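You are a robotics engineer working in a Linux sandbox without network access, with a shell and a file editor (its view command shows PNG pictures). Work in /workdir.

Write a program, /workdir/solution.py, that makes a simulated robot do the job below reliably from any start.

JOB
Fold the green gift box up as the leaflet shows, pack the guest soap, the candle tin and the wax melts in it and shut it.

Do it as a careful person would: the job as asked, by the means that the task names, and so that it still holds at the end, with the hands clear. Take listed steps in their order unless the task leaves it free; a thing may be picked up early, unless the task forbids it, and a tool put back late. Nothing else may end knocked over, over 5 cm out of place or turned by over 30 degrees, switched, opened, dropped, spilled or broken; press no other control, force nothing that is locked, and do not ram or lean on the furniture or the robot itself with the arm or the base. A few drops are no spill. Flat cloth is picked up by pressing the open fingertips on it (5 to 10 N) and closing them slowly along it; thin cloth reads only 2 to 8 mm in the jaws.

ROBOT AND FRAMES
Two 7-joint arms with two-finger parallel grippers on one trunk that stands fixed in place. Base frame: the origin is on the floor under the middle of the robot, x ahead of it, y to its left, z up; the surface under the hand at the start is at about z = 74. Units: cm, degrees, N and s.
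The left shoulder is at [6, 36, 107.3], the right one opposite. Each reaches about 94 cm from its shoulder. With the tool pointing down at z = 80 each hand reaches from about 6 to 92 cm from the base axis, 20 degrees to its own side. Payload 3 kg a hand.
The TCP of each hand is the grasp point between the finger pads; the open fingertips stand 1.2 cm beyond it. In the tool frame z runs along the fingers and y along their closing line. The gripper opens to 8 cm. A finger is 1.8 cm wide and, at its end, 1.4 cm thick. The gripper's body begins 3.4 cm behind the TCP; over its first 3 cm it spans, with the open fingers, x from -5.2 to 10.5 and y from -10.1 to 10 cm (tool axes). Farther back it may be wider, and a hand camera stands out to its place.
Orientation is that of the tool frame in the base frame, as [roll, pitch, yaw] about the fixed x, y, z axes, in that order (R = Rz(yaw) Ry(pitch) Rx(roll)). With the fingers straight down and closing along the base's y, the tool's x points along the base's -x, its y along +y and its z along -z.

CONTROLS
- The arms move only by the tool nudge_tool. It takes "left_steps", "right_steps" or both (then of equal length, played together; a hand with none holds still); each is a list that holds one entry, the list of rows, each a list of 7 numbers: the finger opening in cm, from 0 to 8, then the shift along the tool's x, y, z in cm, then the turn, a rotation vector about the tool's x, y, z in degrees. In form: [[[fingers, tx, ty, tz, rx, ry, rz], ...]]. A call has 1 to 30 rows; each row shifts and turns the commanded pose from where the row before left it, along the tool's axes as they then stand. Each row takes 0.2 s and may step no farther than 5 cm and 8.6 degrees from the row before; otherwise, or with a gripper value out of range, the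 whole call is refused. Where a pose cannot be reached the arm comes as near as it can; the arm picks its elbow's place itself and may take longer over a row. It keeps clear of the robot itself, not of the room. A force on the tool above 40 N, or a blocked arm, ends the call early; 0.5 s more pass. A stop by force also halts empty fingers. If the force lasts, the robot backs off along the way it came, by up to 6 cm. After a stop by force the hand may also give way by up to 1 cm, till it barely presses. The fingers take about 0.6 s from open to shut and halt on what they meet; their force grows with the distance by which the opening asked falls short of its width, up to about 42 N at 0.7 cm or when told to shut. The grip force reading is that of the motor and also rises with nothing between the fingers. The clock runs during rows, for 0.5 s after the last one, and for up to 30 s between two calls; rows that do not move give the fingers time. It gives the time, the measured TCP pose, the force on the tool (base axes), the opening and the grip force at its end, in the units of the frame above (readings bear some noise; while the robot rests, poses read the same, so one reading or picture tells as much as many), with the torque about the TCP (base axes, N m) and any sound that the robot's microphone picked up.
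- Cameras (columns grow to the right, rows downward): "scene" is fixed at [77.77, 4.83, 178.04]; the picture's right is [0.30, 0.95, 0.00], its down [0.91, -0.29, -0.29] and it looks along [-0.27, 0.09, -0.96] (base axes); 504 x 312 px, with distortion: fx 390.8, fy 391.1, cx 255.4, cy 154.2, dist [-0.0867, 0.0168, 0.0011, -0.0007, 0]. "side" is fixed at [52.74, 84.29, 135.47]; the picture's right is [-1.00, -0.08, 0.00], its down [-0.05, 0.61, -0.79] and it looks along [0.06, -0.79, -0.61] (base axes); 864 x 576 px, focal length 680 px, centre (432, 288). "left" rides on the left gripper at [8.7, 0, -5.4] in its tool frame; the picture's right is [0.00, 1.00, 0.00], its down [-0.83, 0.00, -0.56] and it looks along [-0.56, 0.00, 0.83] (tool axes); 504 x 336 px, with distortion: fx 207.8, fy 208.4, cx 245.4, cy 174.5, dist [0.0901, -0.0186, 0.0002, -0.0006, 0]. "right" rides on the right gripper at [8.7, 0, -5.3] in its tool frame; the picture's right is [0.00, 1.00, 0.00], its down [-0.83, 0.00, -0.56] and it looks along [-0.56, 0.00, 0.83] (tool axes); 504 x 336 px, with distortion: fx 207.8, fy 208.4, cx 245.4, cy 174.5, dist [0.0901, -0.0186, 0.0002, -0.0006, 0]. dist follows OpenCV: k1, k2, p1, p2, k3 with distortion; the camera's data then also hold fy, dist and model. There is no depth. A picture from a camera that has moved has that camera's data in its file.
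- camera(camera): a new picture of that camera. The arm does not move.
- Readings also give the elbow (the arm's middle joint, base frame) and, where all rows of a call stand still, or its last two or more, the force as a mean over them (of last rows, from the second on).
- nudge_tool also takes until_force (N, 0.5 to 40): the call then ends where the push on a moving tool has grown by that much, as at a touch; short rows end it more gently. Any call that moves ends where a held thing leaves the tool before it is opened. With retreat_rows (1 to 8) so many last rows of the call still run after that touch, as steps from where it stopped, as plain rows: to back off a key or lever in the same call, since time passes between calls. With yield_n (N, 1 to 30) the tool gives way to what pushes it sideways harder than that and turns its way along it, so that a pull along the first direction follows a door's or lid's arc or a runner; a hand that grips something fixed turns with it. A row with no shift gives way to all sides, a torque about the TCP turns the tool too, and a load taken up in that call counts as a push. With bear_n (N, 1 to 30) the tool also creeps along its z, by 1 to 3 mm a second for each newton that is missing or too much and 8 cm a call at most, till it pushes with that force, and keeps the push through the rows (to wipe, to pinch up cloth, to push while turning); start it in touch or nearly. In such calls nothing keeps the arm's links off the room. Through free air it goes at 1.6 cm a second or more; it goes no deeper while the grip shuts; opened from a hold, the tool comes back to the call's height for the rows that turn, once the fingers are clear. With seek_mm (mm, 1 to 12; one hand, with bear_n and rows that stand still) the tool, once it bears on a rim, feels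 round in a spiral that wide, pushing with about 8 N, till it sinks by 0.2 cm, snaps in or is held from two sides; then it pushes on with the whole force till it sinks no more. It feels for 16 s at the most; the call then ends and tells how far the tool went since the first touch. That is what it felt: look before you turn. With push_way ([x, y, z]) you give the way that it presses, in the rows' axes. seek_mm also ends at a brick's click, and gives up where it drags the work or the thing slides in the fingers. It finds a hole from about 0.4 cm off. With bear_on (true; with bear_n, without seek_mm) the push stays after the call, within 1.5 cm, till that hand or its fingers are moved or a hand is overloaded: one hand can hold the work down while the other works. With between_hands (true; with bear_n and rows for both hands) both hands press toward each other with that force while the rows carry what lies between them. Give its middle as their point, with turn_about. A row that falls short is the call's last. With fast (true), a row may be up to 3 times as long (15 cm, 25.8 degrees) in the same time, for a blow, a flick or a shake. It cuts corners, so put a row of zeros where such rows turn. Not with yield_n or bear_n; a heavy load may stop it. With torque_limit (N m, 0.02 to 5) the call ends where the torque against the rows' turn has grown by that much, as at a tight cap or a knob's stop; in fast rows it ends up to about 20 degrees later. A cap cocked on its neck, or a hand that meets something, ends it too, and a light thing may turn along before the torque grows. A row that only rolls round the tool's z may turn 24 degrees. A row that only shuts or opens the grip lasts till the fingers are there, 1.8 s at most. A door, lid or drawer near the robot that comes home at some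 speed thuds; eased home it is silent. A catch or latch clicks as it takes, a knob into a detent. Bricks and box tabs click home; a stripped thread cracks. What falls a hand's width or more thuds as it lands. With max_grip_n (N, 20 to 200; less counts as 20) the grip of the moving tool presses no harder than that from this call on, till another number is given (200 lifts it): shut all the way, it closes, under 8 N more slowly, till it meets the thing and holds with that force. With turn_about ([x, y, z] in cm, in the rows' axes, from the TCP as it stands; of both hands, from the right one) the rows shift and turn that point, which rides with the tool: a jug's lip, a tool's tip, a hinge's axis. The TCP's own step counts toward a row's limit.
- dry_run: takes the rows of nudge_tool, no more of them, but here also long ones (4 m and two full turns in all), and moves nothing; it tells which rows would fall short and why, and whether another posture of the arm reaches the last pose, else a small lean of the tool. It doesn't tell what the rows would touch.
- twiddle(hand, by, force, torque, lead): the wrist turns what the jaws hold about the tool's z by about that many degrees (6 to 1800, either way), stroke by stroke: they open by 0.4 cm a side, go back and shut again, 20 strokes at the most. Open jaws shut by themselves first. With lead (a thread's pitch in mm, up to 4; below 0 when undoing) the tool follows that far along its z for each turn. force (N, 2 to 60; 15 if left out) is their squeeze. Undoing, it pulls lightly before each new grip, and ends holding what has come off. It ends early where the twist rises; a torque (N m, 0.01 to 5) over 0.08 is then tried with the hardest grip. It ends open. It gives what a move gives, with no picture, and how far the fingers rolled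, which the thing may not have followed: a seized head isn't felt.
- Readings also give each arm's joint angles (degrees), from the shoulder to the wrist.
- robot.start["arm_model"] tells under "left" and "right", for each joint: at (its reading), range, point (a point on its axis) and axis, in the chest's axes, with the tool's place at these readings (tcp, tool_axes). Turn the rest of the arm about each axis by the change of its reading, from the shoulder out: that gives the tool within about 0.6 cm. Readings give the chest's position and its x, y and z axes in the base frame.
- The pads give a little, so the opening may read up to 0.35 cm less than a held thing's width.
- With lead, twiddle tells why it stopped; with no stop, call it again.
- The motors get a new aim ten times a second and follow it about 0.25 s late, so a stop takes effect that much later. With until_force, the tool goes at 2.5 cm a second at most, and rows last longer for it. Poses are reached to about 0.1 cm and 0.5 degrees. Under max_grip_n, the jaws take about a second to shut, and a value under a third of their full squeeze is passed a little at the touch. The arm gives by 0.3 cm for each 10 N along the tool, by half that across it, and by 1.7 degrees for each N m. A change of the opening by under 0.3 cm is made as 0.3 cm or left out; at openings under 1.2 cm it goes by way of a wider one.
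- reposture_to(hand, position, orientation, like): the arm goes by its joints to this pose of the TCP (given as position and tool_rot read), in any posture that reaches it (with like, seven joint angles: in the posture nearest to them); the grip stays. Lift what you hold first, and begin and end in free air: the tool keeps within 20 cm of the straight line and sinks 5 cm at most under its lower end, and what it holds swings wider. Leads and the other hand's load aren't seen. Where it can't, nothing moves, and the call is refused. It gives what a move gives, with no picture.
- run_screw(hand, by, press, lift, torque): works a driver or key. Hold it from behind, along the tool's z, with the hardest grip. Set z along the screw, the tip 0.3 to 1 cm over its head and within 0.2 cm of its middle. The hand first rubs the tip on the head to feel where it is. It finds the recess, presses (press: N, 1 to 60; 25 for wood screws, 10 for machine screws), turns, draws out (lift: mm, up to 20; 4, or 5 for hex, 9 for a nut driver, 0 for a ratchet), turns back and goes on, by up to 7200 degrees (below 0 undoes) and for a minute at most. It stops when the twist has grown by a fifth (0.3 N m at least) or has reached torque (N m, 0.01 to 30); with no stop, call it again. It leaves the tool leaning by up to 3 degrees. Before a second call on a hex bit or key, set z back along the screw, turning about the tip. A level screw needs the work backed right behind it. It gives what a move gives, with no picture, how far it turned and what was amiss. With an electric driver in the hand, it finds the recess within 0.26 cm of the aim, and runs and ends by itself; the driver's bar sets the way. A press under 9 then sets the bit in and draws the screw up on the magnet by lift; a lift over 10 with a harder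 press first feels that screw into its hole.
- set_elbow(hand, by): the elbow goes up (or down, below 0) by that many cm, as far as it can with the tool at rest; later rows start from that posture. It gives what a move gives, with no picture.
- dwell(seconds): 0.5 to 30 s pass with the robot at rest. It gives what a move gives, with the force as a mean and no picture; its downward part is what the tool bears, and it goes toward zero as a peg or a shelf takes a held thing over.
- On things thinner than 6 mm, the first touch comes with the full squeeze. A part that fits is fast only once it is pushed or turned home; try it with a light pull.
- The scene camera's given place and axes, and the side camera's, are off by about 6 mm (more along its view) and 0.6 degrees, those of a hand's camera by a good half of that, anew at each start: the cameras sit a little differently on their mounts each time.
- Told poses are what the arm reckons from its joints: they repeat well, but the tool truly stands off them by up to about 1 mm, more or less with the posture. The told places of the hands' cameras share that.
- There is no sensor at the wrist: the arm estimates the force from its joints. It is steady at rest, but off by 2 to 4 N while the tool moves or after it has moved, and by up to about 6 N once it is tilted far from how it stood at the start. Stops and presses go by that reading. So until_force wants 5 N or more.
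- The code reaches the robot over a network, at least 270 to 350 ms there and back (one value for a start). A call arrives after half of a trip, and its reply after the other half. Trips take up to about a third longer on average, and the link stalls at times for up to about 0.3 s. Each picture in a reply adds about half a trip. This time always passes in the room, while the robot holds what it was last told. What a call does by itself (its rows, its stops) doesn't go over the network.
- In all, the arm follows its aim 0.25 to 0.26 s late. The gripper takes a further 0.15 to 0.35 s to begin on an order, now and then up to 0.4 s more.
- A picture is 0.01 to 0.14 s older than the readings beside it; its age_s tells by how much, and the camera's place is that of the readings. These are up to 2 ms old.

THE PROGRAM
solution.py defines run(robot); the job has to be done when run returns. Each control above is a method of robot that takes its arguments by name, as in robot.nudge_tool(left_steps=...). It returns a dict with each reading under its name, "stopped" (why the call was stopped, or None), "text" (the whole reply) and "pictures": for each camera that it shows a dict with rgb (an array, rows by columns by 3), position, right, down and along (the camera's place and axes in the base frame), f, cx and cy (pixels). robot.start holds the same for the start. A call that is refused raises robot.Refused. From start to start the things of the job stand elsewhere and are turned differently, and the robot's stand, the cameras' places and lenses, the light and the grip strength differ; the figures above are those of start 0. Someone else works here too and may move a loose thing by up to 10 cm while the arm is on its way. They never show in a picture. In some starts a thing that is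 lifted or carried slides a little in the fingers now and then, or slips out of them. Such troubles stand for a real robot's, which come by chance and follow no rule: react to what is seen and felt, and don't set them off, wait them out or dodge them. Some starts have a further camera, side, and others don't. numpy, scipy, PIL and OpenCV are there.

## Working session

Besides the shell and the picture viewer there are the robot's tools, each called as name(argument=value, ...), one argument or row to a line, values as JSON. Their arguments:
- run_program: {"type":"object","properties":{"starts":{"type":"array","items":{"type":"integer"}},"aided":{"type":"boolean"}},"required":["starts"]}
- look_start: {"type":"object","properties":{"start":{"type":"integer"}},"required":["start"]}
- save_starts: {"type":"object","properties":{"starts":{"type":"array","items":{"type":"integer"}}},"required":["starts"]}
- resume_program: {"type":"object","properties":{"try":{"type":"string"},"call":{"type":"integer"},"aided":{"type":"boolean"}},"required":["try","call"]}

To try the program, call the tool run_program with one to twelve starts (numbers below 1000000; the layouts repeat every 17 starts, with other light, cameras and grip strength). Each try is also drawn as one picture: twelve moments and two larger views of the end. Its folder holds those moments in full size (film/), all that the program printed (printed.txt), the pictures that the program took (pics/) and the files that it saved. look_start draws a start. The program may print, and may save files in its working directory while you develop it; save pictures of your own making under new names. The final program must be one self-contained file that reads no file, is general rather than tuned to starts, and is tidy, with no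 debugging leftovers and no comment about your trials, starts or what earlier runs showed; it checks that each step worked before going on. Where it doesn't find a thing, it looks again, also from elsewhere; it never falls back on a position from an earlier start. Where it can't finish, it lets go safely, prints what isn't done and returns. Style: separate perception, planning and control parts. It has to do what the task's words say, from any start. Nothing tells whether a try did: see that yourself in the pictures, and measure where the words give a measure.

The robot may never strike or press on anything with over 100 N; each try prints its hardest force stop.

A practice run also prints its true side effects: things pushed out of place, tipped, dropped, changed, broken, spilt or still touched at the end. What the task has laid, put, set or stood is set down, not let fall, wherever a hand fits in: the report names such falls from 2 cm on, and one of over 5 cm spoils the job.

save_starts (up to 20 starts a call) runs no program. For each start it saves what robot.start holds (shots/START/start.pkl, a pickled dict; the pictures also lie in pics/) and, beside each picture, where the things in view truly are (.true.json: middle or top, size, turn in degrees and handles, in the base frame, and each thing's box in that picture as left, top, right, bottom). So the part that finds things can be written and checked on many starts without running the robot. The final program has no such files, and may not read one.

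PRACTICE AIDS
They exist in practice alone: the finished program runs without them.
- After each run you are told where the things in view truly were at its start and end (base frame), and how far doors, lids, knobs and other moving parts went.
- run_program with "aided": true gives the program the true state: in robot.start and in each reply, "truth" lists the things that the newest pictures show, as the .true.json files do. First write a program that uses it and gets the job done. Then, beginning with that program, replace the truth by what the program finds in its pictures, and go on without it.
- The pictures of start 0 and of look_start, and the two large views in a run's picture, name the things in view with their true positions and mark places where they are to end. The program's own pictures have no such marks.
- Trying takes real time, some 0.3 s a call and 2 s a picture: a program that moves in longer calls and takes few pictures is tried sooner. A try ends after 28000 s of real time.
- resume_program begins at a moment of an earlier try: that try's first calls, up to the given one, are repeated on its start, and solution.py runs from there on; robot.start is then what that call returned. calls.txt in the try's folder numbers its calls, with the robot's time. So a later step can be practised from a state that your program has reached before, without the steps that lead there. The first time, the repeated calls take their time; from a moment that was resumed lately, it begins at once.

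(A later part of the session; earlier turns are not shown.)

run_program(
  starts=[412,413,414,415,416,417,418,419,420,421,422,423],
)

```text
start 412: the program ran to its end; ended at 993 s after 455 calls; force stops 0; side effects: none; picture: runs/137_start412/film.png
truly, at the start (base frame, cm): green gift box middle [54.5, 0.8, 74.1], turned 12.0 degrees; guest soap middle [65.5, -22.6, 75.1], turned 70.0 degrees; green gift box inside top [54.5, 0.9, 74.3], turned 12.0 degrees; candle tin middle [38.8, -33.0, 75.1], turned -41.0 degrees; wax melts middle [53.4, -25.1, 75.0], turned -3.0 degrees; green gift box back wall middle [52.1, 11.7, 74.1], turned to -0.0 degrees (shut 90.0, open 0.0); green gift box left back ear middle [41.7, 9.3, 74.1], turned to 0.0 degrees (shut 90.0, open 0.0); green gift box left side middle [44.1, -1.5, 74.1], turned to 0.0 degrees (shut 90.0, open 0.0); green gift box lid middle [49.8, 22.1, 74.1], turned to 0.0 degrees (shut 90.0, open 0.0); green gift box left lid wing middle [40.3, 20.3, 74.1], turned to 0.0 degrees (shut 90.0, open 0.0); green gift box right back ear middle [62.5, 13.9, 74.1], turned to 0.0 degrees (shut 90.0, open 0.0); green gift box right side middle [64.9, 3.1, 74.1], turned to 0.0 degrees (shut 90.0, open 0.0); green gift box front wall middle [56.9, -10.2, 74.1], turned to -0.0 degrees (shut 90.0, open 0.0); green gift box left front ear middle [46.6, -12.5, 74.1], turned to -0.0 degrees (shut 90.0, open 0.0); green gift box inner wall middle [58.2, -15.7, 74.1], turned to 0.0 degrees (shut 90.0, open 0.0); green gift box wall top middle [57.6, -12.9, 74.1], turned to -0.0 degrees (shut 90.0, open 0.0)
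truly, at the end (base frame, cm): green gift box middle [47.1, 4.1, 74.1], turned -4.0 degrees; guest soap middle [49.9, 7.3, 75.4], turned 85.0 degrees; green gift box inside top [47.1, 4.3, 74.3], turned -4.0 degrees; candle tin middle [43.9, 7.1, 75.4], turned 45.0 degrees; wax melts middle [47.0, 0.4, 75.3], turned -93.0 degrees; green gift box wall top middle [46.6, -4.2, 79.2], turned to 89.6 degrees (shut 90.0, open 0.0); green gift box right front ear middle [51.8, -4.5, 76.7], turned to 89.6 degrees (shut 90.0, open 0.0); green gift box lid flap middle [46.6, -3.4, 77.0], turned to 86.7 degrees (shut 90.0, open 0.0); green gift box front wall middle [46.5, -4.5, 76.7], turned to 89.4 degrees (shut 90.0, open 0.0); green gift box inner wall middle [46.6, -3.8, 76.7], turned to 89.6 degrees (shut 90.0, open 0.0); green gift box lid middle [47.2, 4.9, 79.1], turned to 93.0 degrees (shut 90.0, open 0.0); green gift box left front ear middle [41.3, -3.8, 76.7], turned to 89.6 degrees (shut 90.0, open 0.0); green gift box right lid wing middle [54.8, 4.0, 77.1], turned to 90.0 degrees (shut 90.0, open 0.0); green gift box right side middle [55.3, 3.6, 76.7], turned to 89.3 degrees (shut 90.0, open 0.0); green gift box left lid wing middle [39.4, 5.1, 77.1], turned to 89.5 degrees (shut 90.0, open 0.0); green gift box left side middle [38.9, 4.7, 76.7], turned to 89.3 degrees (shut 90.0, open 0.0)
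truly, parts that move: green gift box back wall turns from 90 (shut) to 0 (open) degrees: -0 at the start, -0.7 to 90.5 on the way, 87.5 at the end; green gift box left back ear turns from 90 (shut) to 0 (open) degrees: 0 at the start, -7.6 to 167.8 on the way, 89.4 at the end; green gift box left side turns from 90 (shut) to 0 (open) degrees: 0 at the start, 0 to 140.5 on the way, 89.3 at the end; green gift box lid turns from 90 (shut) to 0 (open) degrees: 0 at the start, -1.6 to 93 on the way, 93 at the end; green gift box left lid wing turns from 90 (shut) to 0 (open) degrees: 0 at the start, 0 to 162.3 on the way, 89.5 at the end; green gift box right back ear turns from 90 (shut) to 0 (open) degrees: 0 at the start, -18 to 169 on the way, 89.4 at the end; green gift box right side turns from 90 (shut) to 0 (open) degrees: 0 at the start, 0 to 145.4 on the way, 89.3 at the end; green gift box front wall turns from 90 (shut) to 0 (open) degrees: -0 at the start, -0.1 to 90.7 on the way, 89.4 at the end
The box is folded, packed and shut.

start 413: the program ran to its end; ended at 890 s after 404 calls; force stops 0; side effects: none; picture: runs/137_start413/film.png
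truly, at the start (base frame, cm): green gift box middle [51.4, 7.3, 74.1], turned -8.0 degrees; guest soap middle [45.3, -17.0, 75.1], turned 158.0 degrees; green gift box inside top [51.4, 7.4, 74.3], turned -8.0 degrees; candle tin middle [72.0, -13.7, 75.1], turned -35.0 degrees; wax melts middle [63.1, -20.7, 75.0], turned 165.0 degrees; green gift box back wall middle [53.0, 18.3, 74.1], turned to -0.0 degrees (shut 90.0, open 0.0); green gift box left side middle [40.8, 8.8, 74.1], turned to -0.0 degrees (shut 90.0, open 0.0); green gift box left back ear middle [42.5, 19.8, 74.1], turned to 0.0 degrees (shut 90.0, open 0.0); green gift box right side middle [61.9, 5.7, 74.1], turned to -0.0 degrees (shut 90.0, open 0.0); green gift box right back ear middle [63.5, 16.7, 74.1], turned to 0.0 degrees (shut 90.0, open 0.0); green gift box front wall middle [49.8, -3.8, 74.1], turned to -0.0 degrees (shut 90.0, open 0.0); green gift box lid middle [54.6, 28.9, 74.1], turned to 0.0 degrees (shut 90.0, open 0.0); green gift box left front ear middle [39.2, -2.3, 74.1], turned to -0.0 degrees (shut 90.0, open 0.0); green gift box wall top middle [49.3, -6.6, 74.1], turned to -0.0 degrees (shut 90.0, open 0.0); green gift box left lid wing middle [45.1, 30.6, 74.1], turned to 0.0 degrees (shut 90.0, open 0.0); green gift box right front ear middle [60.3, -5.4, 74.1], turned to -0.0 degrees (shut 90.0, open 0.0)
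truly, at the end (base frame, cm): green gift box middle [53.2, 5.7, 74.1], turned -1.0 degrees; guest soap middle [55.8, 8.8, 75.4], turned 88.0 degrees; green gift box inside top [53.2, 5.9, 74.3], turned -1.0 degrees; candle tin middle [50.0, 8.1, 75.4], turned 53.0 degrees; wax melts middle [53.3, 1.7, 75.3], turned 89.0 degrees; green gift box wall top middle [53.0, -2.6, 79.2], turned to 89.4 degrees (shut 90.0, open 0.0); green gift box right front ear middle [58.2, -2.8, 76.7], turned to 89.6 degrees (shut 90.0, open 0.0); green gift box lid flap middle [53.0, -1.8, 76.9], turned to 86.7 degrees (shut 90.0, open 0.0); green gift box front wall middle [53.0, -3.0, 76.7], turned to 89.4 degrees (shut 90.0, open 0.0); green gift box inner wall middle [53.0, -2.3, 76.7], turned to 89.8 degrees (shut 90.0, open 0.0); green gift box lid middle [53.2, 6.4, 79.1], turned to 93.0 degrees (shut 90.0, open 0.0); green gift box left front ear middle [47.7, -2.5, 76.7], turned to 89.6 degrees (shut 90.0, open 0.0); green gift box right lid wing middle [60.9, 5.9, 77.1], turned to 89.0 degrees (shut 90.0, open 0.0); green gift box right side middle [61.4, 5.5, 76.7], turned to 89.3 degrees (shut 90.0, open 0.0); green gift box left lid wing middle [45.5, 6.3, 77.1], turned to 89.6 degrees (shut 90.0, open 0.0); green gift box left side middle [45.0, 5.9, 76.7], turned to 89.3 degrees (shut 90.0, open 0.0)
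truly, parts that move: green gift box back wall turns from 90 (shut) to 0 (open) degrees: -0 at the start, -1 to 90.5 on the way, 87.5 at the end; green gift box left side turns from 90 (shut) to 0 (open) degrees: -0 at the start, -0 to 142.4 on the way, 89.3 at the end; green gift box left back ear turns from 90 (shut) to 0 (open) degrees: 0 at the start, -11.4 to 167.5 on the way, 89.4 at the end; green gift box right side turns from 90 (shut) to 0 (open) degrees: -0 at the start, -0 to 144.8 on the way, 89.3 at the end; green gift box right back ear turns from 90 (shut) to 0 (open) degrees: 0 at the start, -16.3 to 167.3 on the way, 89.5 at the end; green gift box front wall turns from 90 (shut) to 0 (open) degrees: -0 at the start, -0 to 90.6 on the way, 89.4 at the end; green gift box lid turns from 90 (shut) to 0 (open) degrees: 0 at the start, -1.5 to 93 on the way, 93 at the end; green gift box left front ear turns from 90 (shut) to 0 (open) degrees: -0 at the start, -11.3 to 167.3 on the way, 89.6 at the end
The box is folded, packed and shut.

start 414: the program ran to its end; ended at 923 s after 418 calls; force stops 0; side effects: none; picture: runs/137_start414/film.png
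truly, at the start (base frame, cm): green gift box middle [58.0, -5.0, 74.1], turned -2.0 degrees; guest soap middle [44.0, -22.3, 75.1], turned -26.0 degrees; green gift box inside top [58.0, -4.8, 74.3], turned -2.0 degrees; candle tin middle [64.4, -35.8, 75.1], turned -15.0 degrees; wax melts middle [46.7, -32.6, 75.0], turned 111.0 degrees; green gift box left back ear middle [47.8, 6.6, 74.1], turned to 0.0 degrees (shut 90.0, open 0.0); green gift box left side middle [47.4, -4.5, 74.1], turned to -0.0 degrees (shut 90.0, open 0.0); green gift box back wall middle [58.5, 6.2, 74.1], turned to -0.0 degrees (shut 90.0, open 0.0); green gift box left lid wing middle [49.3, 17.6, 74.1], turned to 0.0 degrees (shut 90.0, open 0.0); green gift box lid middle [58.9, 16.8, 74.1], turned to 0.0 degrees (shut 90.0, open 0.0); green gift box inner wall middle [57.3, -21.8, 74.1], turned to 0.0 degrees (shut 90.0, open 0.0); green gift box left front ear middle [46.9, -15.8, 74.1], turned to -0.0 degrees (shut 90.0, open 0.0); green gift box right back ear middle [69.1, 5.7, 74.1], turned to 0.0 degrees (shut 90.0, open 0.0); green gift box front wall middle [57.5, -16.2, 74.1], turned to -0.0 degrees (shut 90.0, open 0.0); green gift box right side middle [68.7, -5.4, 74.1], turned to -0.0 degrees (shut 90.0, open 0.0); green gift box wall top middle [57.4, -19.0, 74.1], turned to -0.0 degrees (shut 90.0, open 0.0)
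truly, at the end (base frame, cm): green gift box middle [52.8, 5.7, 74.1], turned 3.0 degrees; guest soap middle [55.1, 9.2, 75.4], turned -87.0 degrees; green gift box inside top [52.8, 5.9, 74.3], turned 3.0 degrees; candle tin middle [49.2, 8.2, 75.4], turned -100.0 degrees; wax melts middle [53.1, 2.0, 75.3], turned 92.0 degrees; green gift box wall top middle [53.2, -2.7, 79.2], turned to 89.8 degrees (shut 90.0, open 0.0); green gift box right front ear middle [58.4, -2.4, 76.7], turned to 89.6 degrees (shut 90.0, open 0.0); green gift box lid flap middle [53.1, -1.8, 77.0], turned to 86.8 degrees (shut 90.0, open 0.0); green gift box front wall middle [53.2, -3.0, 76.7], turned to 89.4 degrees (shut 90.0, open 0.0); green gift box inner wall middle [53.1, -2.3, 76.7], turned to 89.4 degrees (shut 90.0, open 0.0); green gift box lid middle [52.7, 6.4, 79.1], turned to 92.9 degrees (shut 90.0, open 0.0); green gift box left front ear middle [47.9, -2.9, 76.7], turned to 89.6 degrees (shut 90.0, open 0.0); green gift box right lid wing middle [60.4, 6.4, 77.2], turned to 90.8 degrees (shut 90.0, open 0.0); green gift box right side middle [60.9, 6.1, 76.7], turned to 89.3 degrees (shut 90.0, open 0.0); green gift box left lid wing middle [45.1, 5.7, 77.2], turned to 90.2 degrees (shut 90.0, open 0.0); green gift box left side middle [44.6, 5.3, 76.7], turned to 89.3 degrees (shut 90.0, open 0.0)
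truly, parts that move: green gift box left back ear turns from 90 (shut) to 0 (open) degrees: 0 at the start, -7.9 to 167.7 on the way, 89.5 at the end; green gift box left side turns from 90 (shut) to 0 (open) degrees: -0 at the start, -0 to 140.6 on the way, 89.3 at the end; green gift box back wall turns from 90 (shut) to 0 (open) degrees: -0 at the start, -0.7 to 90.5 on the way, 87.5 at the end; green gift box left lid wing turns from 90 (shut) to 0 (open) degrees: 0 at the start, 0 to 164.5 on the way, 90.2 at the end; green gift box lid turns from 90 (shut) to 0 (open) degrees: 0 at the start, -1.4 to 92.9 on the way, 92.9 at the end; green gift box inner wall turns from 90 (shut) to 0 (open) degrees: 0 at the start, 0 to 106.4 on the way, 89.4 at the end; green gift box left front ear turns from 90 (shut) to 0 (open) degrees: -0 at the start, -7.7 to 170.6 on the way, 89.6 at the end; green gift box right back ear turns from 90 (shut) to 0 (open) degrees: 0 at the start, -17.1 to 167.7 on the way, 89.5 at the end
Setback: the fingers came down on something
The box is folded, packed and shut.

start 415: the program ran to its end; ended at 1000 s after 444 calls; force stops 0; side effects: none; picture: runs/137_start415/film.png
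truly, at the start (base frame, cm): green gift box middle [60.3, 12.1, 74.1], turned 7.0 degrees; guest soap middle [62.8, -20.6, 75.1], turned 101.0 degrees; green gift box inside top [60.3, 12.3, 74.3], turned 7.0 degrees; candle tin middle [75.5, -21.7, 75.1], turned 33.0 degrees; wax melts middle [78.4, -7.5, 75.0], turned -159.0 degrees; green gift box left side middle [49.7, 10.9, 74.1], turned to -0.0 degrees (shut 90.0, open 0.0); green gift box back wall middle [59.0, 23.2, 74.1], turned to -0.0 degrees (shut 90.0, open 0.0); green gift box left back ear middle [48.4, 21.9, 74.1], turned to 0.0 degrees (shut 90.0, open 0.0); green gift box front wall middle [61.6, 1.0, 74.1], turned to -0.0 degrees (shut 90.0, open 0.0); green gift box right side middle [70.9, 13.4, 74.1], turned to -0.0 degrees (shut 90.0, open 0.0); green gift box left front ear middle [51.0, -0.3, 74.1], turned to -0.0 degrees (shut 90.0, open 0.0); green gift box right back ear middle [69.6, 24.4, 74.1], turned to 0.0 degrees (shut 90.0, open 0.0); green gift box wall top middle [61.9, -1.8, 74.1], turned to -0.0 degrees (shut 90.0, open 0.0); green gift box lid middle [57.7, 33.8, 74.1], turned to 0.0 degrees (shut 90.0, open 0.0); green gift box inner wall middle [62.3, -4.6, 74.1], turned to 0.0 degrees (shut 90.0, open 0.0); green gift box left lid wing middle [48.1, 33.0, 74.1], turned to 0.0 degrees (shut 90.0, open 0.0)
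truly, at the end (base frame, cm): green gift box middle [54.9, 5.9, 74.1], turned 3.0 degrees; guest soap middle [57.2, 9.5, 75.4], turned 94.0 degrees; green gift box inside top [54.9, 6.1, 74.3], turned 3.0 degrees; candle tin middle [51.1, 8.3, 75.4], turned -53.0 degrees; wax melts middle [55.3, 2.1, 75.3], turned -86.0 degrees; green gift box wall top middle [55.4, -2.4, 79.2], turned to 89.5 degrees (shut 90.0, open 0.0); green gift box right front ear middle [60.6, -2.1, 76.7], turned to 89.6 degrees (shut 90.0, open 0.0); green gift box lid flap middle [55.3, -1.6, 77.0], turned to 86.8 degrees (shut 90.0, open 0.0); green gift box front wall middle [55.4, -2.7, 76.7], turned to 89.4 degrees (shut 90.0, open 0.0); green gift box inner wall middle [55.3, -2.0, 76.7], turned to 89.7 degrees (shut 90.0, open 0.0); green gift box lid middle [54.8, 6.6, 79.1], turned to 92.9 degrees (shut 90.0, open 0.0); green gift box left front ear middle [50.1, -2.7, 76.7], turned to 89.6 degrees (shut 90.0, open 0.0); green gift box right lid wing middle [62.5, 6.8, 77.1], turned to 90.7 degrees (shut 90.0, open 0.0); green gift box right side middle [63.0, 6.4, 76.7], turned to 89.3 degrees (shut 90.0, open 0.0); green gift box left lid wing middle [47.2, 5.9, 77.1], turned to 91.0 degrees (shut 90.0, open 0.0); green gift box left side middle [46.7, 5.5, 76.7], turned to 89.3 degrees (shut 90.0, open 0.0)
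truly, parts that move: green gift box left side turns from 90 (shut) to 0 (open) degrees: -0 at the start, -0 to 140.1 on the way, 89.3 at the end; green gift box back wall turns from 90 (shut) to 0 (open) degrees: -0 at the start, -0.3 to 90.5 on the way, 87.5 at the end; green gift box left back ear turns from 90 (shut) to 0 (open) degrees: 0 at the start, -7.1 to 167.6 on the way, 89.4 at the end; green gift box front wall turns from 90 (shut) to 0 (open) degrees: -0 at the start, -0.1 to 90.7 on the way, 89.4 at the end; green gift box right side turns from 90 (shut) to 0 (open) degrees: -0 at the start, -0 to 144.5 on the way, 89.3 at the end; green gift box left front ear turns from 90 (shut) to 0 (open) degrees: -0 at the start, -7 to 166.2 on the way, 89.6 at the end; green gift box right back ear turns from 90 (shut) to 0 (open) degrees: 0 at the start, -15.6 to 166.9 on the way, 89.5 at the end; green gift box wall top turns from 90 (shut) to 0 (open) degrees: -0 at the start, -0.2 to 97.9 on the way, 89.5 at the end
Setback: stopped in row 14 (right hand): the held thing left the tool; the commanded pose is now the measured one
The box is folded, packed and shut.

start 416: the program ran to its end; ended at 962 s after 439 calls; force stops 0; side effects: none; picture: runs/137_start416/film.png
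truly, at the start (base frame, cm): green gift box middle [61.9, 11.9, 74.1], turned -6.0 degrees; guest soap middle [81.9, -11.3, 75.1], turned 96.0 degrees; green gift box inside top [61.9, 12.1, 74.3], turned -6.0 degrees; candle tin middle [52.3, -14.1, 75.1], turned -71.0 degrees; wax melts middle [67.1, -20.7, 75.0], turned -128.0 degrees; green gift box back wall middle [63.1, 23.1, 74.1], turned to -0.0 degrees (shut 90.0, open 0.0); green gift box left back ear middle [52.5, 24.1, 74.1], turned to 0.0 degrees (shut 90.0, open 0.0); green gift box left side middle [51.3, 13.1, 74.1], turned to 0.0 degrees (shut 90.0, open 0.0); green gift box lid middle [64.2, 33.6, 74.1], turned to 0.0 degrees (shut 90.0, open 0.0); green gift box left lid wing middle [54.7, 35.0, 74.1], turned to 0.0 degrees (shut 90.0, open 0.0); green gift box right back ear middle [73.7, 21.9, 74.1], turned to 0.0 degrees (shut 90.0, open 0.0); green gift box right side middle [72.5, 10.8, 74.1], turned to 0.0 degrees (shut 90.0, open 0.0); green gift box right lid wing middle [73.8, 33.0, 74.1], turned to 0.0 degrees (shut 90.0, open 0.0); green gift box front wall middle [60.7, 0.8, 74.1], turned to -0.0 degrees (shut 90.0, open 0.0); green gift box left front ear middle [50.1, 1.9, 74.1], turned to -0.0 degrees (shut 90.0, open 0.0); green gift box lid flap middle [65.3, 43.8, 74.1], turned to 0.0 degrees (shut 90.0, open 0.0)
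truly, at the end (base frame, cm): green gift box middle [62.6, 1.9, 74.1], turned -2.0 degrees; guest soap middle [65.3, 5.0, 75.4], turned 88.0 degrees; green gift box inside top [62.7, 2.1, 74.3], turned -2.0 degrees; candle tin middle [59.3, 4.5, 75.4], turned 17.0 degrees; wax melts middle [62.7, -2.0, 75.3], turned -92.0 degrees; green gift box wall top middle [62.3, -6.5, 79.2], turned to 89.5 degrees (shut 90.0, open 0.0); green gift box right front ear middle [67.6, -6.7, 76.7], turned to 89.6 degrees (shut 90.0, open 0.0); green gift box lid flap middle [62.3, -5.6, 76.9], turned to 86.7 degrees (shut 90.0, open 0.0); green gift box front wall middle [62.3, -6.8, 76.7], turned to 89.4 degrees (shut 90.0, open 0.0); green gift box inner wall middle [62.3, -6.1, 76.7], turned to 89.7 degrees (shut 90.0, open 0.0); green gift box lid middle [62.7, 2.6, 79.1], turned to 93.0 degrees (shut 90.0, open 0.0); green gift box left front ear middle [57.1, -6.2, 76.7], turned to 89.6 degrees (shut 90.0, open 0.0); green gift box right lid wing middle [70.4, 2.0, 77.1], turned to 89.4 degrees (shut 90.0, open 0.0); green gift box right side middle [70.8, 1.5, 76.7], turned to 89.3 degrees (shut 90.0, open 0.0); green gift box left lid wing middle [54.9, 2.6, 77.1], turned to 88.9 degrees (shut 90.0, open 0.0); green gift box left side middle [54.5, 2.2, 76.7], turned to 89.3 degrees (shut 90.0, open 0.0)
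truly, parts that move: green gift box back wall turns from 90 (shut) to 0 (open) degrees: -0 at the start, -0.9 to 90.5 on the way, 87.5 at the end; green gift box left back ear turns from 90 (shut) to 0 (open) degrees: 0 at the start, -10.9 to 167.3 on the way, 89.4 at the end; green gift box left side turns from 90 (shut) to 0 (open) degrees: 0 at the start, 0 to 142.2 on the way, 89.3 at the end; green gift box lid turns from 90 (shut) to 0 (open) degrees: 0 at the start, -1.4 to 93 on the way, 93 at the end; green gift box left lid wing turns from 90 (shut) to 0 (open) degrees: 0 at the start, 0 to 163.7 on the way, 88.9 at the end; green gift box right back ear turns from 90 (shut) to 0 (open) degrees: 0 at the start, -17.8 to 167.3 on the way, 89.5 at the end; green gift box right side turns from 90 (shut) to 0 (open) degrees: 0 at the start, 0 to 145.4 on the way, 89.3 at the end; green gift box right lid wing turns from 90 (shut) to 0 (open) degrees: 0 at the start, 0 to 163.9 on the way, 89.4 at the end
The box is folded, packed and shut.

start 417: the program ran to its end; ended at 979 s after 448 calls; force stops 0; side effects: none; picture: runs/137_start417/film.png
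truly, at the start (base frame, cm): green gift box middle [66.3, 14.7, 74.1], turned 2.0 degrees; guest soap middle [59.3, -25.4, 75.1], turned 88.0 degrees; green gift box inside top [66.3, 14.9, 74.3], turned 2.0 degrees; candle tin middle [70.5, -18.2, 75.1], turned -165.0 degrees; wax melts middle [66.9, -28.1, 75.0], turned -27.0 degrees; green gift box left back ear middle [55.3, 25.5, 74.1], turned to 0.0 degrees (shut 90.0, open 0.0); green gift box back wall middle [66.0, 25.9, 74.1], turned to -0.0 degrees (shut 90.0, open 0.0); green gift box left side middle [55.6, 14.4, 74.1], turned to 0.0 degrees (shut 90.0, open 0.0); green gift box left lid wing middle [56.0, 36.6, 74.1], turned to 0.0 degrees (shut 90.0, open 0.0); green gift box lid middle [65.7, 36.5, 74.1], turned to 0.0 degrees (shut 90.0, open 0.0); green gift box right back ear middle [76.6, 26.1, 74.1], turned to 0.0 degrees (shut 90.0, open 0.0); green gift box right side middle [77.0, 15.0, 74.1], turned to 0.0 degrees (shut 90.0, open 0.0); green gift box left front ear middle [56.0, 3.1, 74.1], turned to -0.0 degrees (shut 90.0, open 0.0); green gift box front wall middle [66.6, 3.5, 74.1], turned to -0.0 degrees (shut 90.0, open 0.0); green gift box right lid wing middle [75.3, 37.1, 74.1], turned to 0.0 degrees (shut 90.0, open 0.0); green gift box wall top middle [66.7, 0.7, 74.1], turned to -0.0 degrees (shut 90.0, open 0.0)
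truly, at the end (base frame, cm): green gift box middle [63.6, 1.6, 74.1], turned -2.0 degrees; guest soap middle [66.0, 4.8, 75.4], turned 88.0 degrees; green gift box inside top [63.6, 1.8, 74.3], turned -2.0 degrees; candle tin middle [59.8, 4.4, 75.4], turned 117.0 degrees; wax melts middle [63.5, -2.3, 75.3], turned -91.0 degrees; green gift box wall top middle [63.2, -6.7, 79.2], turned to 89.3 degrees (shut 90.0, open 0.0); green gift box right front ear middle [68.5, -6.9, 76.7], turned to 89.6 degrees (shut 90.0, open 0.0); green gift box lid flap middle [63.3, -5.9, 76.9], turned to 86.7 degrees (shut 90.0, open 0.0); green gift box front wall middle [63.2, -7.1, 76.7], turned to 89.4 degrees (shut 90.0, open 0.0); green gift box inner wall middle [63.3, -6.4, 76.7], turned to 89.9 degrees (shut 90.0, open 0.0); green gift box lid middle [63.6, 2.3, 79.1], turned to 93.0 degrees (shut 90.0, open 0.0); green gift box left front ear middle [58.0, -6.5, 76.7], turned to 89.6 degrees (shut 90.0, open 0.0); green gift box right lid wing middle [71.3, 1.7, 77.1], turned to 88.7 degrees (shut 90.0, open 0.0); green gift box right side middle [71.7, 1.3, 76.7], turned to 89.3 degrees (shut 90.0, open 0.0); green gift box left lid wing middle [55.9, 2.3, 77.1], turned to 90.0 degrees (shut 90.0, open 0.0); green gift box left side middle [55.4, 1.9, 76.7], turned to 89.3 degrees (shut 90.0, open 0.0)
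truly, parts that move: green gift box left back ear turns from 90 (shut) to 0 (open) degrees: 0 at the start, -9.4 to 167.2 on the way, 89.5 at the end; green gift box back wall turns from 90 (shut) to 0 (open) degrees: -0 at the start, -0.2 to 90.5 on the way, 87.5 at the end; green gift box left side turns from 90 (shut) to 0 (open) degrees: 0 at the start, 0 to 141.5 on the way, 89.3 at the end; green gift box left lid wing turns from 90 (shut) to 0 (open) degrees: 0 at the start, 0 to 162.8 on the way, 90 at the end; green gift box lid turns from 90 (shut) to 0 (open) degrees: 0 at the start, -1.4 to 93 on the way, 93 at the end; green gift box right back ear turns from 90 (shut) to 0 (open) degrees: 0 at the start, -17.9 to 167.1 on the way, 89.4 at the end; green gift box right side turns from 90 (shut) to 0 (open) degrees: 0 at the start, 0 to 145.3 on the way, 89.3 at the end; green gift box left front ear turns from 90 (shut) to 0 (open) degrees: -0 at the start, -9.3 to 168.5 on the way, 89.6 at the end
Setback: stopped in row 4 (right hand): the held thing left the tool; the commanded pose is now the measured one
The box is folded, packed and shut.

start 418: the program ran to its end; ended at 1034 s after 479 calls; force stops 0; side effects: none; picture: runs/137_start418/film.png
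truly, at the start (base frame, cm): green gift box middle [68.9, 3.2, 74.1], turned 11.0 degrees; guest soap middle [51.8, -21.4, 75.1], turned -78.0 degrees; green gift box inside top [68.9, 3.4, 74.3], turned 11.0 degrees; candle tin middle [48.3, -0.5, 75.1], turned -100.0 degrees; wax melts middle [65.7, -23.7, 75.0], turned 92.0 degrees; green gift box left lid wing middle [55.3, 23.1, 74.1], turned to 0.0 degrees (shut 90.0, open 0.0); green gift box left back ear middle [56.4, 12.1, 74.1], turned to 0.0 degrees (shut 90.0, open 0.0); green gift box lid middle [64.8, 24.6, 74.1], turned to 0.0 degrees (shut 90.0, open 0.0); green gift box back wall middle [66.8, 14.2, 74.1], turned to -0.0 degrees (shut 90.0, open 0.0); green gift box left side middle [58.5, 1.2, 74.1], turned to -0.0 degrees (shut 90.0, open 0.0); green gift box lid flap middle [62.9, 34.6, 74.1], turned to 0.0 degrees (shut 90.0, open 0.0); green gift box right lid wing middle [74.2, 26.8, 74.1], turned to 0.0 degrees (shut 90.0, open 0.0); green gift box left front ear middle [60.6, -9.9, 74.1], turned to -0.0 degrees (shut 90.0, open 0.0); green gift box right back ear middle [77.3, 16.1, 74.1], turned to 0.0 degrees (shut 90.0, open 0.0); green gift box inner wall middle [72.1, -13.3, 74.1], turned to 0.0 degrees (shut 90.0, open 0.0); green gift box wall top middle [71.6, -10.6, 74.1], turned to -0.0 degrees (shut 90.0, open 0.0)
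truly, at the end (base frame, cm): green gift box middle [57.5, 4.8, 74.1], turned -2.0 degrees; guest soap middle [60.1, 8.1, 75.4], turned -92.0 degrees; green gift box inside top [57.5, 5.0, 74.3], turned -2.0 degrees; candle tin middle [54.2, 7.5, 75.4], turned -11.0 degrees; wax melts middle [57.4, 1.0, 75.3], turned 89.0 degrees; green gift box wall top middle [57.2, -3.5, 79.2], turned to 89.2 degrees (shut 90.0, open 0.0); green gift box right front ear middle [62.5, -3.7, 76.7], turned to 89.6 degrees (shut 90.0, open 0.0); green gift box lid flap middle [57.2, -2.7, 76.9], turned to 86.5 degrees (shut 90.0, open 0.0); green gift box front wall middle [57.2, -3.8, 76.7], turned to 89.4 degrees (shut 90.0, open 0.0); green gift box inner wall middle [57.2, -3.1, 76.7], turned to 90.0 degrees (shut 90.0, open 0.0); green gift box lid middle [57.5, 5.5, 79.0], turned to 93.2 degrees (shut 90.0, open 0.0); green gift box left front ear middle [52.0, -3.3, 76.7], turned to 89.6 degrees (shut 90.0, open 0.0); green gift box right lid wing middle [65.2, 5.0, 77.1], turned to 89.4 degrees (shut 90.0, open 0.0); green gift box right side middle [65.6, 4.6, 76.7], turned to 89.4 degrees (shut 90.0, open 0.0); green gift box left lid wing middle [49.7, 5.5, 77.1], turned to 89.4 degrees (shut 90.0, open 0.0); green gift box left side middle [49.3, 5.1, 76.7], turned to 89.4 degrees (shut 90.0, open 0.0)
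truly, parts that move: green gift box left lid wing turns from 90 (shut) to 0 (open) degrees: 0 at the start, 0 to 163.6 on the way, 89.4 at the end; green gift box left back ear turns from 90 (shut) to 0 (open) degrees: 0 at the start, -5.7 to 169 on the way, 89.4 at the end; green gift box lid turns from 90 (shut) to 0 (open) degrees: 0 at the start, -1.4 to 93.2 on the way, 93.2 at the end; green gift box back wall turns from 90 (shut) to 0 (open) degrees: -0 at the start, -0.1 to 90.5 on the way, 87.5 at the end; green gift box left side turns from 90 (shut) to 0 (open) degrees: -0 at the start, -0 to 139.3 on the way, 89.4 at the end; green gift box lid flap turns from 90 (shut) to 0 (open) degrees: 0 at the start, -6.5 to 117.9 on the way, 86.5 at the end; green gift box right lid wing turns from 90 (shut) to 0 (open) degrees: 0 at the start, 0 to 162.4 on the way, 89.4 at the end; green gift box left front ear turns from 90 (shut) to 0 (open) degrees: -0 at the start, -5.6 to 167.3 on the way, 89.6 at the end
Setback: stopped in row 4 (right hand): the held thing left the tool; the commanded pose is now the measured one
Setback: stopped in row 4 (right hand): the held thing left the tool; the commanded pose is now the measured one
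The box is folded, packed and shut.

start 419: the program ran to its end; ended at 940 s after 425 calls; force stops 0; side effects: none; picture: runs/137_start419/film.png
truly, at the start (base frame, cm): green gift box middle [58.8, 12.3, 74.1], turned -12.0 degrees; guest soap middle [70.3, -26.5, 75.1], turned -64.0 degrees; green gift box inside top [58.8, 12.5, 74.3], turned -12.0 degrees; candle tin middle [83.9, -8.1, 75.1], turned 136.0 degrees; wax melts middle [74.0, -11.0, 75.0], turned 165.0 degrees; green gift box back wall middle [61.1, 23.3, 74.1], turned to -0.0 degrees (shut 90.0, open 0.0); green gift box left back ear middle [50.6, 25.4, 74.1], turned to 0.0 degrees (shut 90.0, open 0.0); green gift box right back ear middle [71.5, 21.0, 74.1], turned to 0.0 degrees (shut 90.0, open 0.0); green gift box left side middle [48.3, 14.5, 74.1], turned to 0.0 degrees (shut 90.0, open 0.0); green gift box right side middle [69.2, 10.1, 74.1], turned to 0.0 degrees (shut 90.0, open 0.0); green gift box lid middle [63.3, 33.7, 74.1], turned to 0.0 degrees (shut 90.0, open 0.0); green gift box left lid wing middle [53.9, 36.0, 74.1], turned to 0.0 degrees (shut 90.0, open 0.0); green gift box right lid wing middle [72.8, 32.0, 74.1], turned to 0.0 degrees (shut 90.0, open 0.0); green gift box front wall middle [56.5, 1.4, 74.1], turned to -0.0 degrees (shut 90.0, open 0.0); green gift box left front ear middle [46.0, 3.5, 74.1], turned to -0.0 degrees (shut 90.0, open 0.0); green gift box inner wall middle [55.3, -4.1, 74.1], turned to 0.0 degrees (shut 90.0, open 0.0)
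truly, at the end (base frame, cm): green gift box middle [56.7, 7.8, 74.1], turned 0.0 degrees; guest soap middle [59.0, 11.0, 75.4], turned -91.0 degrees; green gift box inside top [56.7, 8.0, 74.3], turned 0.0 degrees; candle tin middle [53.1, 10.4, 75.4], turned -135.0 degrees; wax melts middle [56.7, 4.0, 75.3], turned 90.0 degrees; green gift box wall top middle [56.6, -0.6, 79.2], turned to 89.7 degrees (shut 90.0, open 0.0); green gift box right front ear middle [61.9, -0.6, 76.7], turned to 89.6 degrees (shut 90.0, open 0.0); green gift box lid flap middle [56.6, 0.3, 76.9], turned to 86.6 degrees (shut 90.0, open 0.0); green gift box front wall middle [56.6, -0.9, 76.7], turned to 89.4 degrees (shut 90.0, open 0.0); green gift box inner wall middle [56.6, -0.2, 76.7], turned to 89.5 degrees (shut 90.0, open 0.0); green gift box lid middle [56.7, 8.5, 79.1], turned to 93.1 degrees (shut 90.0, open 0.0); green gift box left front ear middle [51.4, -0.5, 76.7], turned to 89.6 degrees (shut 90.0, open 0.0); green gift box right lid wing middle [64.4, 8.1, 77.1], turned to 90.1 degrees (shut 90.0, open 0.0); green gift box right side middle [64.9, 7.7, 76.7], turned to 89.3 degrees (shut 90.0, open 0.0); green gift box left lid wing middle [49.0, 8.3, 77.1], turned to 91.1 degrees (shut 90.0, open 0.0); green gift box left side middle [48.5, 7.9, 76.7], turned to 89.3 degrees (shut 90.0, open 0.0)
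truly, parts that move: green gift box back wall turns from 90 (shut) to 0 (open) degrees: -0 at the start, -0.1 to 90.5 on the way, 87.5 at the end; green gift box left back ear turns from 90 (shut) to 0 (open) degrees: 0 at the start, -6.1 to 167.2 on the way, 89.4 at the end; green gift box right back ear turns from 90 (shut) to 0 (open) degrees: 0 at the start, -15.6 to 167.3 on the way, 89.5 at the end; green gift box left side turns from 90 (shut) to 0 (open) degrees: 0 at the start, 0 to 139.6 on the way, 89.3 at the end; green gift box right side turns from 90 (shut) to 0 (open) degrees: 0 at the start, 0 to 144.5 on the way, 89.3 at the end; green gift box lid turns from 90 (shut) to 0 (open) degrees: 0 at the start, -1.3 to 93.1 on the way, 93.1 at the end; green gift box left lid wing turns from 90 (shut) to 0 (open) degrees: 0 at the start, 0 to 166 on the way, 91.1 at the end; green gift box right lid wing turns from 90 (shut) to 0 (open) degrees: 0 at the start, 0 to 162.6 on the way, 90.1 at the end
The box is folded, packed and shut.

start 420: the program ran to its end; ended at 949 s after 434 calls; force stops 0; side effects: none; picture: runs/137_start420/film.png
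truly, at the start (base frame, cm): green gift box middle [58.4, 11.4, 74.1], turned 7.0 degrees; guest soap middle [60.3, -15.7, 75.1], turned 165.0 degrees; green gift box inside top [58.4, 11.6, 74.3], turned 7.0 degrees; candle tin middle [43.3, -11.2, 75.1], turned 161.0 degrees; wax melts middle [35.9, -9.2, 75.0], turned 106.0 degrees; green gift box left back ear middle [46.5, 21.2, 74.1], turned to 0.0 degrees (shut 90.0, open 0.0); green gift box back wall middle [57.0, 22.5, 74.1], turned to -0.0 degrees (shut 90.0, open 0.0); green gift box left lid wing middle [46.1, 32.2, 74.1], turned to 0.0 degrees (shut 90.0, open 0.0); green gift box lid middle [55.8, 33.1, 74.1], turned to 0.0 degrees (shut 90.0, open 0.0); green gift box left side middle [47.8, 10.1, 74.1], turned to -0.0 degrees (shut 90.0, open 0.0); green gift box right back ear middle [67.6, 23.7, 74.1], turned to 0.0 degrees (shut 90.0, open 0.0); green gift box right lid wing middle [65.3, 34.6, 74.1], turned to 0.0 degrees (shut 90.0, open 0.0); green gift box lid flap middle [54.5, 43.2, 74.1], turned to 0.0 degrees (shut 90.0, open 0.0); green gift box right side middle [69.0, 12.7, 74.1], turned to -0.0 degrees (shut 90.0, open 0.0); green gift box left front ear middle [49.1, -1.0, 74.1], turned to -0.0 degrees (shut 90.0, open 0.0); green gift box front wall middle [59.7, 0.3, 74.1], turned to -0.0 degrees (shut 90.0, open 0.0)
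truly, at the end (base frame, cm): green gift box middle [49.4, 4.6, 74.1], turned 1.0 degrees; guest soap middle [51.7, 7.8, 75.4], turned 91.0 degrees; green gift box inside top [49.4, 4.8, 74.3], turned 1.0 degrees; candle tin middle [45.5, 7.1, 75.4], turned 72.0 degrees; green gift box wall top middle [49.6, -3.7, 79.2], turned to 89.5 degrees (shut 90.0, open 0.0); green gift box right front ear middle [54.9, -3.6, 76.7], turned to 89.6 degrees (shut 90.0, open 0.0); green gift box lid flap middle [49.6, -2.9, 76.9], turned to 86.5 degrees (shut 90.0, open 0.0); green gift box front wall middle [49.6, -4.0, 76.7], turned to 89.4 degrees (shut 90.0, open 0.0); green gift box inner wall middle [49.6, -3.3, 76.7], turned to 89.7 degrees (shut 90.0, open 0.0); green gift box lid middle [49.4, 5.3, 79.0], turned to 93.2 degrees (shut 90.0, open 0.0); green gift box left front ear middle [44.4, -3.8, 76.7], turned to 89.6 degrees (shut 90.0, open 0.0); green gift box right lid wing middle [57.1, 5.2, 77.1], turned to 89.0 degrees (shut 90.0, open 0.0); green gift box right side middle [57.6, 4.8, 76.7], turned to 89.4 degrees (shut 90.0, open 0.0); green gift box left lid wing middle [41.7, 4.9, 77.1], turned to 90.0 degrees (shut 90.0, open 0.0); green gift box left side middle [41.2, 4.5, 76.7], turned to 89.4 degrees (shut 90.0, open 0.0); green gift box right back ear middle [54.6, 13.1, 76.7], turned to 89.5 degrees (shut 90.0, open 0.0)
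truly, parts that move: green gift box left back ear turns from 90 (shut) to 0 (open) degrees: 0 at the start, -8.9 to 166.9 on the way, 89.4 at the end; green gift box back wall turns from 90 (shut) to 0 (open) degrees: -0 at the start, -0.1 to 90.5 on the way, 87.5 at the end; green gift box left lid wing turns from 90 (shut) to 0 (open) degrees: 0 at the start, 0 to 164.3 on the way, 90 at the end; green gift box lid turns from 90 (shut) to 0 (open) degrees: 0 at the start, -1.3 to 93.2 on the way, 93.2 at the end; green gift box left side turns from 90 (shut) to 0 (open) degrees: -0 at the start, -0 to 141.2 on the way, 89.4 at the end; green gift box right back ear turns from 90 (shut) to 0 (open) degrees: 0 at the start, -15.7 to 166.9 on the way, 89.5 at the end; green gift box right lid wing turns from 90 (shut) to 0 (open) degrees: 0 at the start, 0 to 164 on the way, 89 at the end; green gift box lid flap turns from 90 (shut) to 0 (open) degrees: 0 at the start, -6.1 to 119.4 on the way, 86.5 at the end
The box is folded, packed and shut.

start 421: the program ran to its end; ended at 979 s after 448 calls; force stops 0; side effects: none; picture: runs/137_start421/film.png
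truly, at the start (base frame, cm): green gift box middle [46.4, 10.0, 74.1], turned -7.0 degrees; guest soap middle [43.7, -23.3, 75.1], turned 124.0 degrees; green gift box inside top [46.5, 10.1, 74.3], turned -7.0 degrees; candle tin middle [57.9, -13.5, 75.1], turned 131.0 degrees; wax melts middle [70.6, -15.6, 75.0], turned 172.0 degrees; green gift box right side middle [57.0, 8.7, 74.1], turned to -0.0 degrees (shut 90.0, open 0.0); green gift box back wall middle [47.8, 21.1, 74.1], turned to -0.0 degrees (shut 90.0, open 0.0); green gift box right back ear middle [58.4, 19.7, 74.1], turned to 0.0 degrees (shut 90.0, open 0.0); green gift box front wall middle [45.1, -1.1, 74.1], turned to -0.0 degrees (shut 90.0, open 0.0); green gift box left side middle [35.9, 11.3, 74.1], turned to -0.0 degrees (shut 90.0, open 0.0); green gift box right front ear middle [55.6, -2.5, 74.1], turned to -0.0 degrees (shut 90.0, open 0.0); green gift box inner wall middle [44.4, -6.7, 74.1], turned to 0.0 degrees (shut 90.0, open 0.0); green gift box wall top middle [44.7, -3.9, 74.1], turned to -0.0 degrees (shut 90.0, open 0.0); green gift box left back ear middle [37.3, 22.3, 74.1], turned to 0.0 degrees (shut 90.0, open 0.0); green gift box left front ear middle [34.5, 0.1, 74.1], turned to -0.0 degrees (shut 90.0, open 0.0); green gift box lid middle [49.1, 31.6, 74.1], turned to 0.0 degrees (shut 90.0, open 0.0)
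truly, at the end (base frame, cm): green gift box middle [42.7, 2.2, 74.1], turned -2.0 degrees; guest soap middle [45.3, 5.2, 75.4], turned 88.0 degrees; green gift box inside top [42.7, 2.4, 74.3], turned -2.0 degrees; candle tin middle [39.5, 5.0, 75.4], turned -141.0 degrees; wax melts middle [42.6, -1.4, 75.3], turned 87.0 degrees; green gift box wall top middle [42.4, -6.1, 79.2], turned to 87.9 degrees (shut 90.0, open 0.0); green gift box right front ear middle [47.6, -6.3, 76.7], turned to 89.6 degrees (shut 90.0, open 0.0); green gift box lid flap middle [42.4, -5.3, 77.1], turned to 87.0 degrees (shut 90.0, open 0.0); green gift box front wall middle [42.4, -6.4, 76.7], turned to 89.4 degrees (shut 90.0, open 0.0); green gift box inner wall middle [42.4, -5.7, 76.7], turned to 91.2 degrees (shut 90.0, open 0.0); green gift box lid middle [42.7, 3.0, 79.1], turned to 92.6 degrees (shut 90.0, open 0.0); green gift box left front ear middle [37.1, -5.9, 76.7], turned to 89.6 degrees (shut 90.0, open 0.0); green gift box right lid wing middle [50.5, 2.3, 77.2], turned to 88.4 degrees (shut 90.0, open 0.0); green gift box right side middle [50.9, 1.9, 76.7], turned to 89.3 degrees (shut 90.0, open 0.0); green gift box left lid wing middle [35.0, 2.9, 77.2], turned to 88.3 degrees (shut 90.0, open 0.0); green gift box left side middle [34.5, 2.6, 76.7], turned to 89.3 degrees (shut 90.0, open 0.0)
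truly, parts that move: green gift box right side turns from 90 (shut) to 0 (open) degrees: -0 at the start, -0 to 144.8 on the way, 89.3 at the end; green gift box back wall turns from 90 (shut) to 0 (open) degrees: -0 at the start, -0.1 to 90.5 on the way, 87.5 at the end; green gift box right back ear turns from 90 (shut) to 0 (open) degrees: 0 at the start, -16.3 to 167.1 on the way, 89.5 at the end; green gift box front wall turns from 90 (shut) to 0 (open) degrees: -0 at the start, -0.1 to 90.8 on the way, 89.4 at the end; green gift box left side turns from 90 (shut) to 0 (open) degrees: -0 at the start, -0 to 140.5 on the way, 89.3 at the end; green gift box right front ear turns from 90 (shut) to 0 (open) degrees: -0 at the start, -16.1 to 166.9 on the way, 89.6 at the end; green gift box inner wall turns from 90 (shut) to 0 (open) degrees: 0 at the start, 0 to 108.8 on the way, 91.2 at the end; green gift box wall top turns from 90 (shut) to 0 (open) degrees: -0 at the start, -0 to 89.4 on the way, 87.9 at the end
Setback: stopped in row 9 (right hand): the held thing left the tool; the commanded pose is now the measured one
The box is folded, packed and shut.

start 422: the program ran to its end; ended at 879 s after 405 calls; force stops 0; side effects: none; picture: runs/137_start422/film.png
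truly, at the start (base frame, cm): green gift box middle [57.9, -1.8, 74.1], turned 8.0 degrees; guest soap middle [73.3, -24.1, 75.1], turned -170.0 degrees; green gift box inside top [57.9, -1.6, 74.3], turned 8.0 degrees; candle tin middle [46.3, -23.3, 75.1], turned -152.0 degrees; wax melts middle [58.0, -31.9, 75.0], turned 76.0 degrees; green gift box lid middle [55.0, 19.8, 74.1], turned to 0.0 degrees (shut 90.0, open 0.0); green gift box back wall middle [56.4, 9.3, 74.1], turned to -0.0 degrees (shut 90.0, open 0.0); green gift box right lid wing middle [64.5, 21.5, 74.1], turned to 0.0 degrees (shut 90.0, open 0.0); green gift box left lid wing middle [45.4, 18.9, 74.1], turned to 0.0 degrees (shut 90.0, open 0.0); green gift box right back ear middle [67.0, 10.7, 74.1], turned to 0.0 degrees (shut 90.0, open 0.0); green gift box left back ear middle [45.9, 7.8, 74.1], turned to 0.0 degrees (shut 90.0, open 0.0); green gift box left front ear middle [48.9, -14.4, 74.1], turned to -0.0 degrees (shut 90.0, open 0.0); green gift box inner wall middle [60.2, -18.4, 74.1], turned to 0.0 degrees (shut 90.0, open 0.0); green gift box lid flap middle [53.6, 29.9, 74.1], turned to 0.0 degrees (shut 90.0, open 0.0); green gift box wall top middle [59.8, -15.7, 74.1], turned to -0.0 degrees (shut 90.0, open 0.0); gift box leaflet middle [83.3, 11.5, 87.3], turned -90.0 degrees
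truly, at the end (base frame, cm): green gift box middle [51.3, 3.8, 74.1], turned 1.0 degrees; guest soap middle [53.6, 6.9, 75.4], turned -89.0 degrees; green gift box inside top [51.3, 4.0, 74.3], turned 1.0 degrees; candle tin middle [47.5, 6.3, 75.4], turned 118.0 degrees; wax melts middle [51.5, 0.1, 75.3], turned 91.0 degrees; green gift box wall top middle [51.4, -4.6, 79.2], turned to 89.9 degrees (shut 90.0, open 0.0); green gift box right front ear middle [56.6, -4.5, 76.7], turned to 89.6 degrees (shut 90.0, open 0.0); green gift box lid flap middle [51.4, -3.7, 76.9], turned to 86.6 degrees (shut 90.0, open 0.0); green gift box front wall middle [51.4, -4.9, 76.7], turned to 89.4 degrees (shut 90.0, open 0.0); green gift box inner wall middle [51.4, -4.2, 76.7], turned to 89.3 degrees (shut 90.0, open 0.0); green gift box lid middle [51.3, 4.5, 79.1], turned to 93.1 degrees (shut 90.0, open 0.0); green gift box left front ear middle [46.1, -4.6, 76.7], turned to 89.6 degrees (shut 90.0, open 0.0); green gift box right lid wing middle [59.0, 4.3, 77.1], turned to 90.0 degrees (shut 90.0, open 0.0); green gift box right side middle [59.4, 3.9, 76.7], turned to 89.3 degrees (shut 90.0, open 0.0); green gift box left lid wing middle [43.6, 4.1, 77.1], turned to 89.6 degrees (shut 90.0, open 0.0); green gift box left side middle [43.1, 3.7, 76.7], turned to 89.3 degrees (shut 90.0, open 0.0)
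truly, parts that move: green gift box lid turns from 90 (shut) to 0 (open) degrees: 0 at the start, -1.5 to 93.1 on the way, 93.1 at the end; green gift box back wall turns from 90 (shut) to 0 (open) degrees: -0 at the start, -1.1 to 90.5 on the way, 87.5 at the end; green gift box right lid wing turns from 90 (shut) to 0 (open) degrees: 0 at the start, 0 to 163.9 on the way, 90 at the end; green gift box left lid wing turns from 90 (shut) to 0 (open) degrees: 0 at the start, 0 to 164 on the way, 89.6 at the end; green gift box right back ear turns from 90 (shut) to 0 (open) degrees: 0 at the start, -16.7 to 172 on the way, 89.5 at the end; green gift box left back ear turns from 90 (shut) to 0 (open) degrees: 0 at the start, -8.7 to 168.2 on the way, 89.4 at the end; green gift box left front ear turns from 90 (shut) to 0 (open) degrees: -0 at the start, -8.5 to 166.8 on the way, 89.6 at the end; green gift box inner wall turns from 90 (shut) to 0 (open) degrees: 0 at the start, 0 to 106.1 on the way, 89.3 at the end
The box is folded, packed and shut.

start 423: the program ran to its end; ended at 954 s after 435 calls; force stops 0; side effects: none; picture: runs/137_start423/film.png
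truly, at the start (base frame, cm): green gift box middle [72.4, 14.4, 74.1], turned -7.0 degrees; guest soap middle [53.7, -16.2, 75.1], turned -103.0 degrees; green gift box inside top [72.4, 14.6, 74.3], turned -7.0 degrees; candle tin middle [54.6, -32.6, 75.1], turned 14.0 degrees; wax melts middle [79.8, -17.2, 75.0], turned -90.0 degrees; green gift box left side middle [61.8, 15.7, 74.1], turned to -0.0 degrees (shut 90.0, open 0.0); green gift box left back ear middle [63.1, 26.7, 74.1], turned to 0.0 degrees (shut 90.0, open 0.0); green gift box back wall middle [73.7, 25.5, 74.1], turned to -0.0 degrees (shut 90.0, open 0.0); green gift box left front ear middle [60.5, 4.5, 74.1], turned to -0.0 degrees (shut 90.0, open 0.0); green gift box front wall middle [71.0, 3.3, 74.1], turned to -0.0 degrees (shut 90.0, open 0.0); green gift box right side middle [83.0, 13.1, 74.1], turned to -0.0 degrees (shut 90.0, open 0.0); green gift box left lid wing middle [65.4, 37.6, 74.1], turned to 0.0 degrees (shut 90.0, open 0.0); green gift box right back ear middle [84.3, 24.2, 74.1], turned to 0.0 degrees (shut 90.0, open 0.0); green gift box lid middle [75.0, 36.1, 74.1], turned to 0.0 degrees (shut 90.0, open 0.0); green gift box wall top middle [70.7, 0.5, 74.1], turned to -0.0 degrees (shut 90.0, open 0.0); green gift box inner wall middle [70.4, -2.3, 74.1], turned to 0.0 degrees (shut 90.0, open 0.0)
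truly, at the end (base frame, cm): green gift box middle [62.0, 1.9, 74.1], turned -1.0 degrees; guest soap middle [64.4, 5.2, 75.4], turned -91.0 degrees; green gift box inside top [62.0, 2.0, 74.3], turned -1.0 degrees; candle tin middle [58.5, 4.5, 75.4], turned 103.0 degrees; wax melts middle [61.9, -1.8, 75.3], turned -91.0 degrees; green gift box wall top middle [61.8, -6.5, 79.2], turned to 89.4 degrees (shut 90.0, open 0.0); green gift box right front ear middle [67.1, -6.6, 76.7], turned to 89.6 degrees (shut 90.0, open 0.0); green gift box lid flap middle [61.8, -5.7, 77.0], turned to 86.9 degrees (shut 90.0, open 0.0); green gift box front wall middle [61.8, -6.8, 76.7], turned to 89.4 degrees (shut 90.0, open 0.0); green gift box inner wall middle [61.8, -6.1, 76.7], turned to 89.8 degrees (shut 90.0, open 0.0); green gift box lid middle [62.0, 2.6, 79.1], turned to 92.8 degrees (shut 90.0, open 0.0); green gift box left front ear middle [56.6, -6.4, 76.7], turned to 89.6 degrees (shut 90.0, open 0.0); green gift box right lid wing middle [69.8, 2.1, 77.2], turned to 89.4 degrees (shut 90.0, open 0.0); green gift box right side middle [70.2, 1.7, 76.7], turned to 89.3 degrees (shut 90.0, open 0.0); green gift box left lid wing middle [54.3, 2.4, 77.2], turned to 89.4 degrees (shut 90.0, open 0.0); green gift box left side middle [53.8, 2.1, 76.7], turned to 89.3 degrees (shut 90.0, open 0.0)
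truly, parts that move: green gift box left side turns from 90 (shut) to 0 (open) degrees: -0 at the start, -0 to 141.6 on the way, 89.3 at the end; green gift box left back ear turns from 90 (shut) to 0 (open) degrees: 0 at the start, -9.8 to 170.8 on the way, 89.5 at the end; green gift box back wall turns from 90 (shut) to 0 (open) degrees: -0 at the start, -1.2 to 90.5 on the way, 87.5 at the end; green gift box left front ear turns from 90 (shut) to 0 (open) degrees: -0 at the start, -9.7 to 167.6 on the way, 89.6 at the end; green gift box front wall turns from 90 (shut) to 0 (open) degrees: -0 at the start, -0.1 to 90.6 on the way, 89.4 at the end; green gift box right side turns from 90 (shut) to 0 (open) degrees: -0 at the start, -0 to 145 on the way, 89.3 at the end; green gift box left lid wing turns from 90 (shut) to 0 (open) degrees: 0 at the start, 0 to 164 on the way, 89.4 at the end; green gift box right back ear turns from 90 (shut) to 0 (open) degrees: 0 at the start, -17.1 to 171.2 on the way, 89.4 at the end
The box is folded, packed and shut.
```

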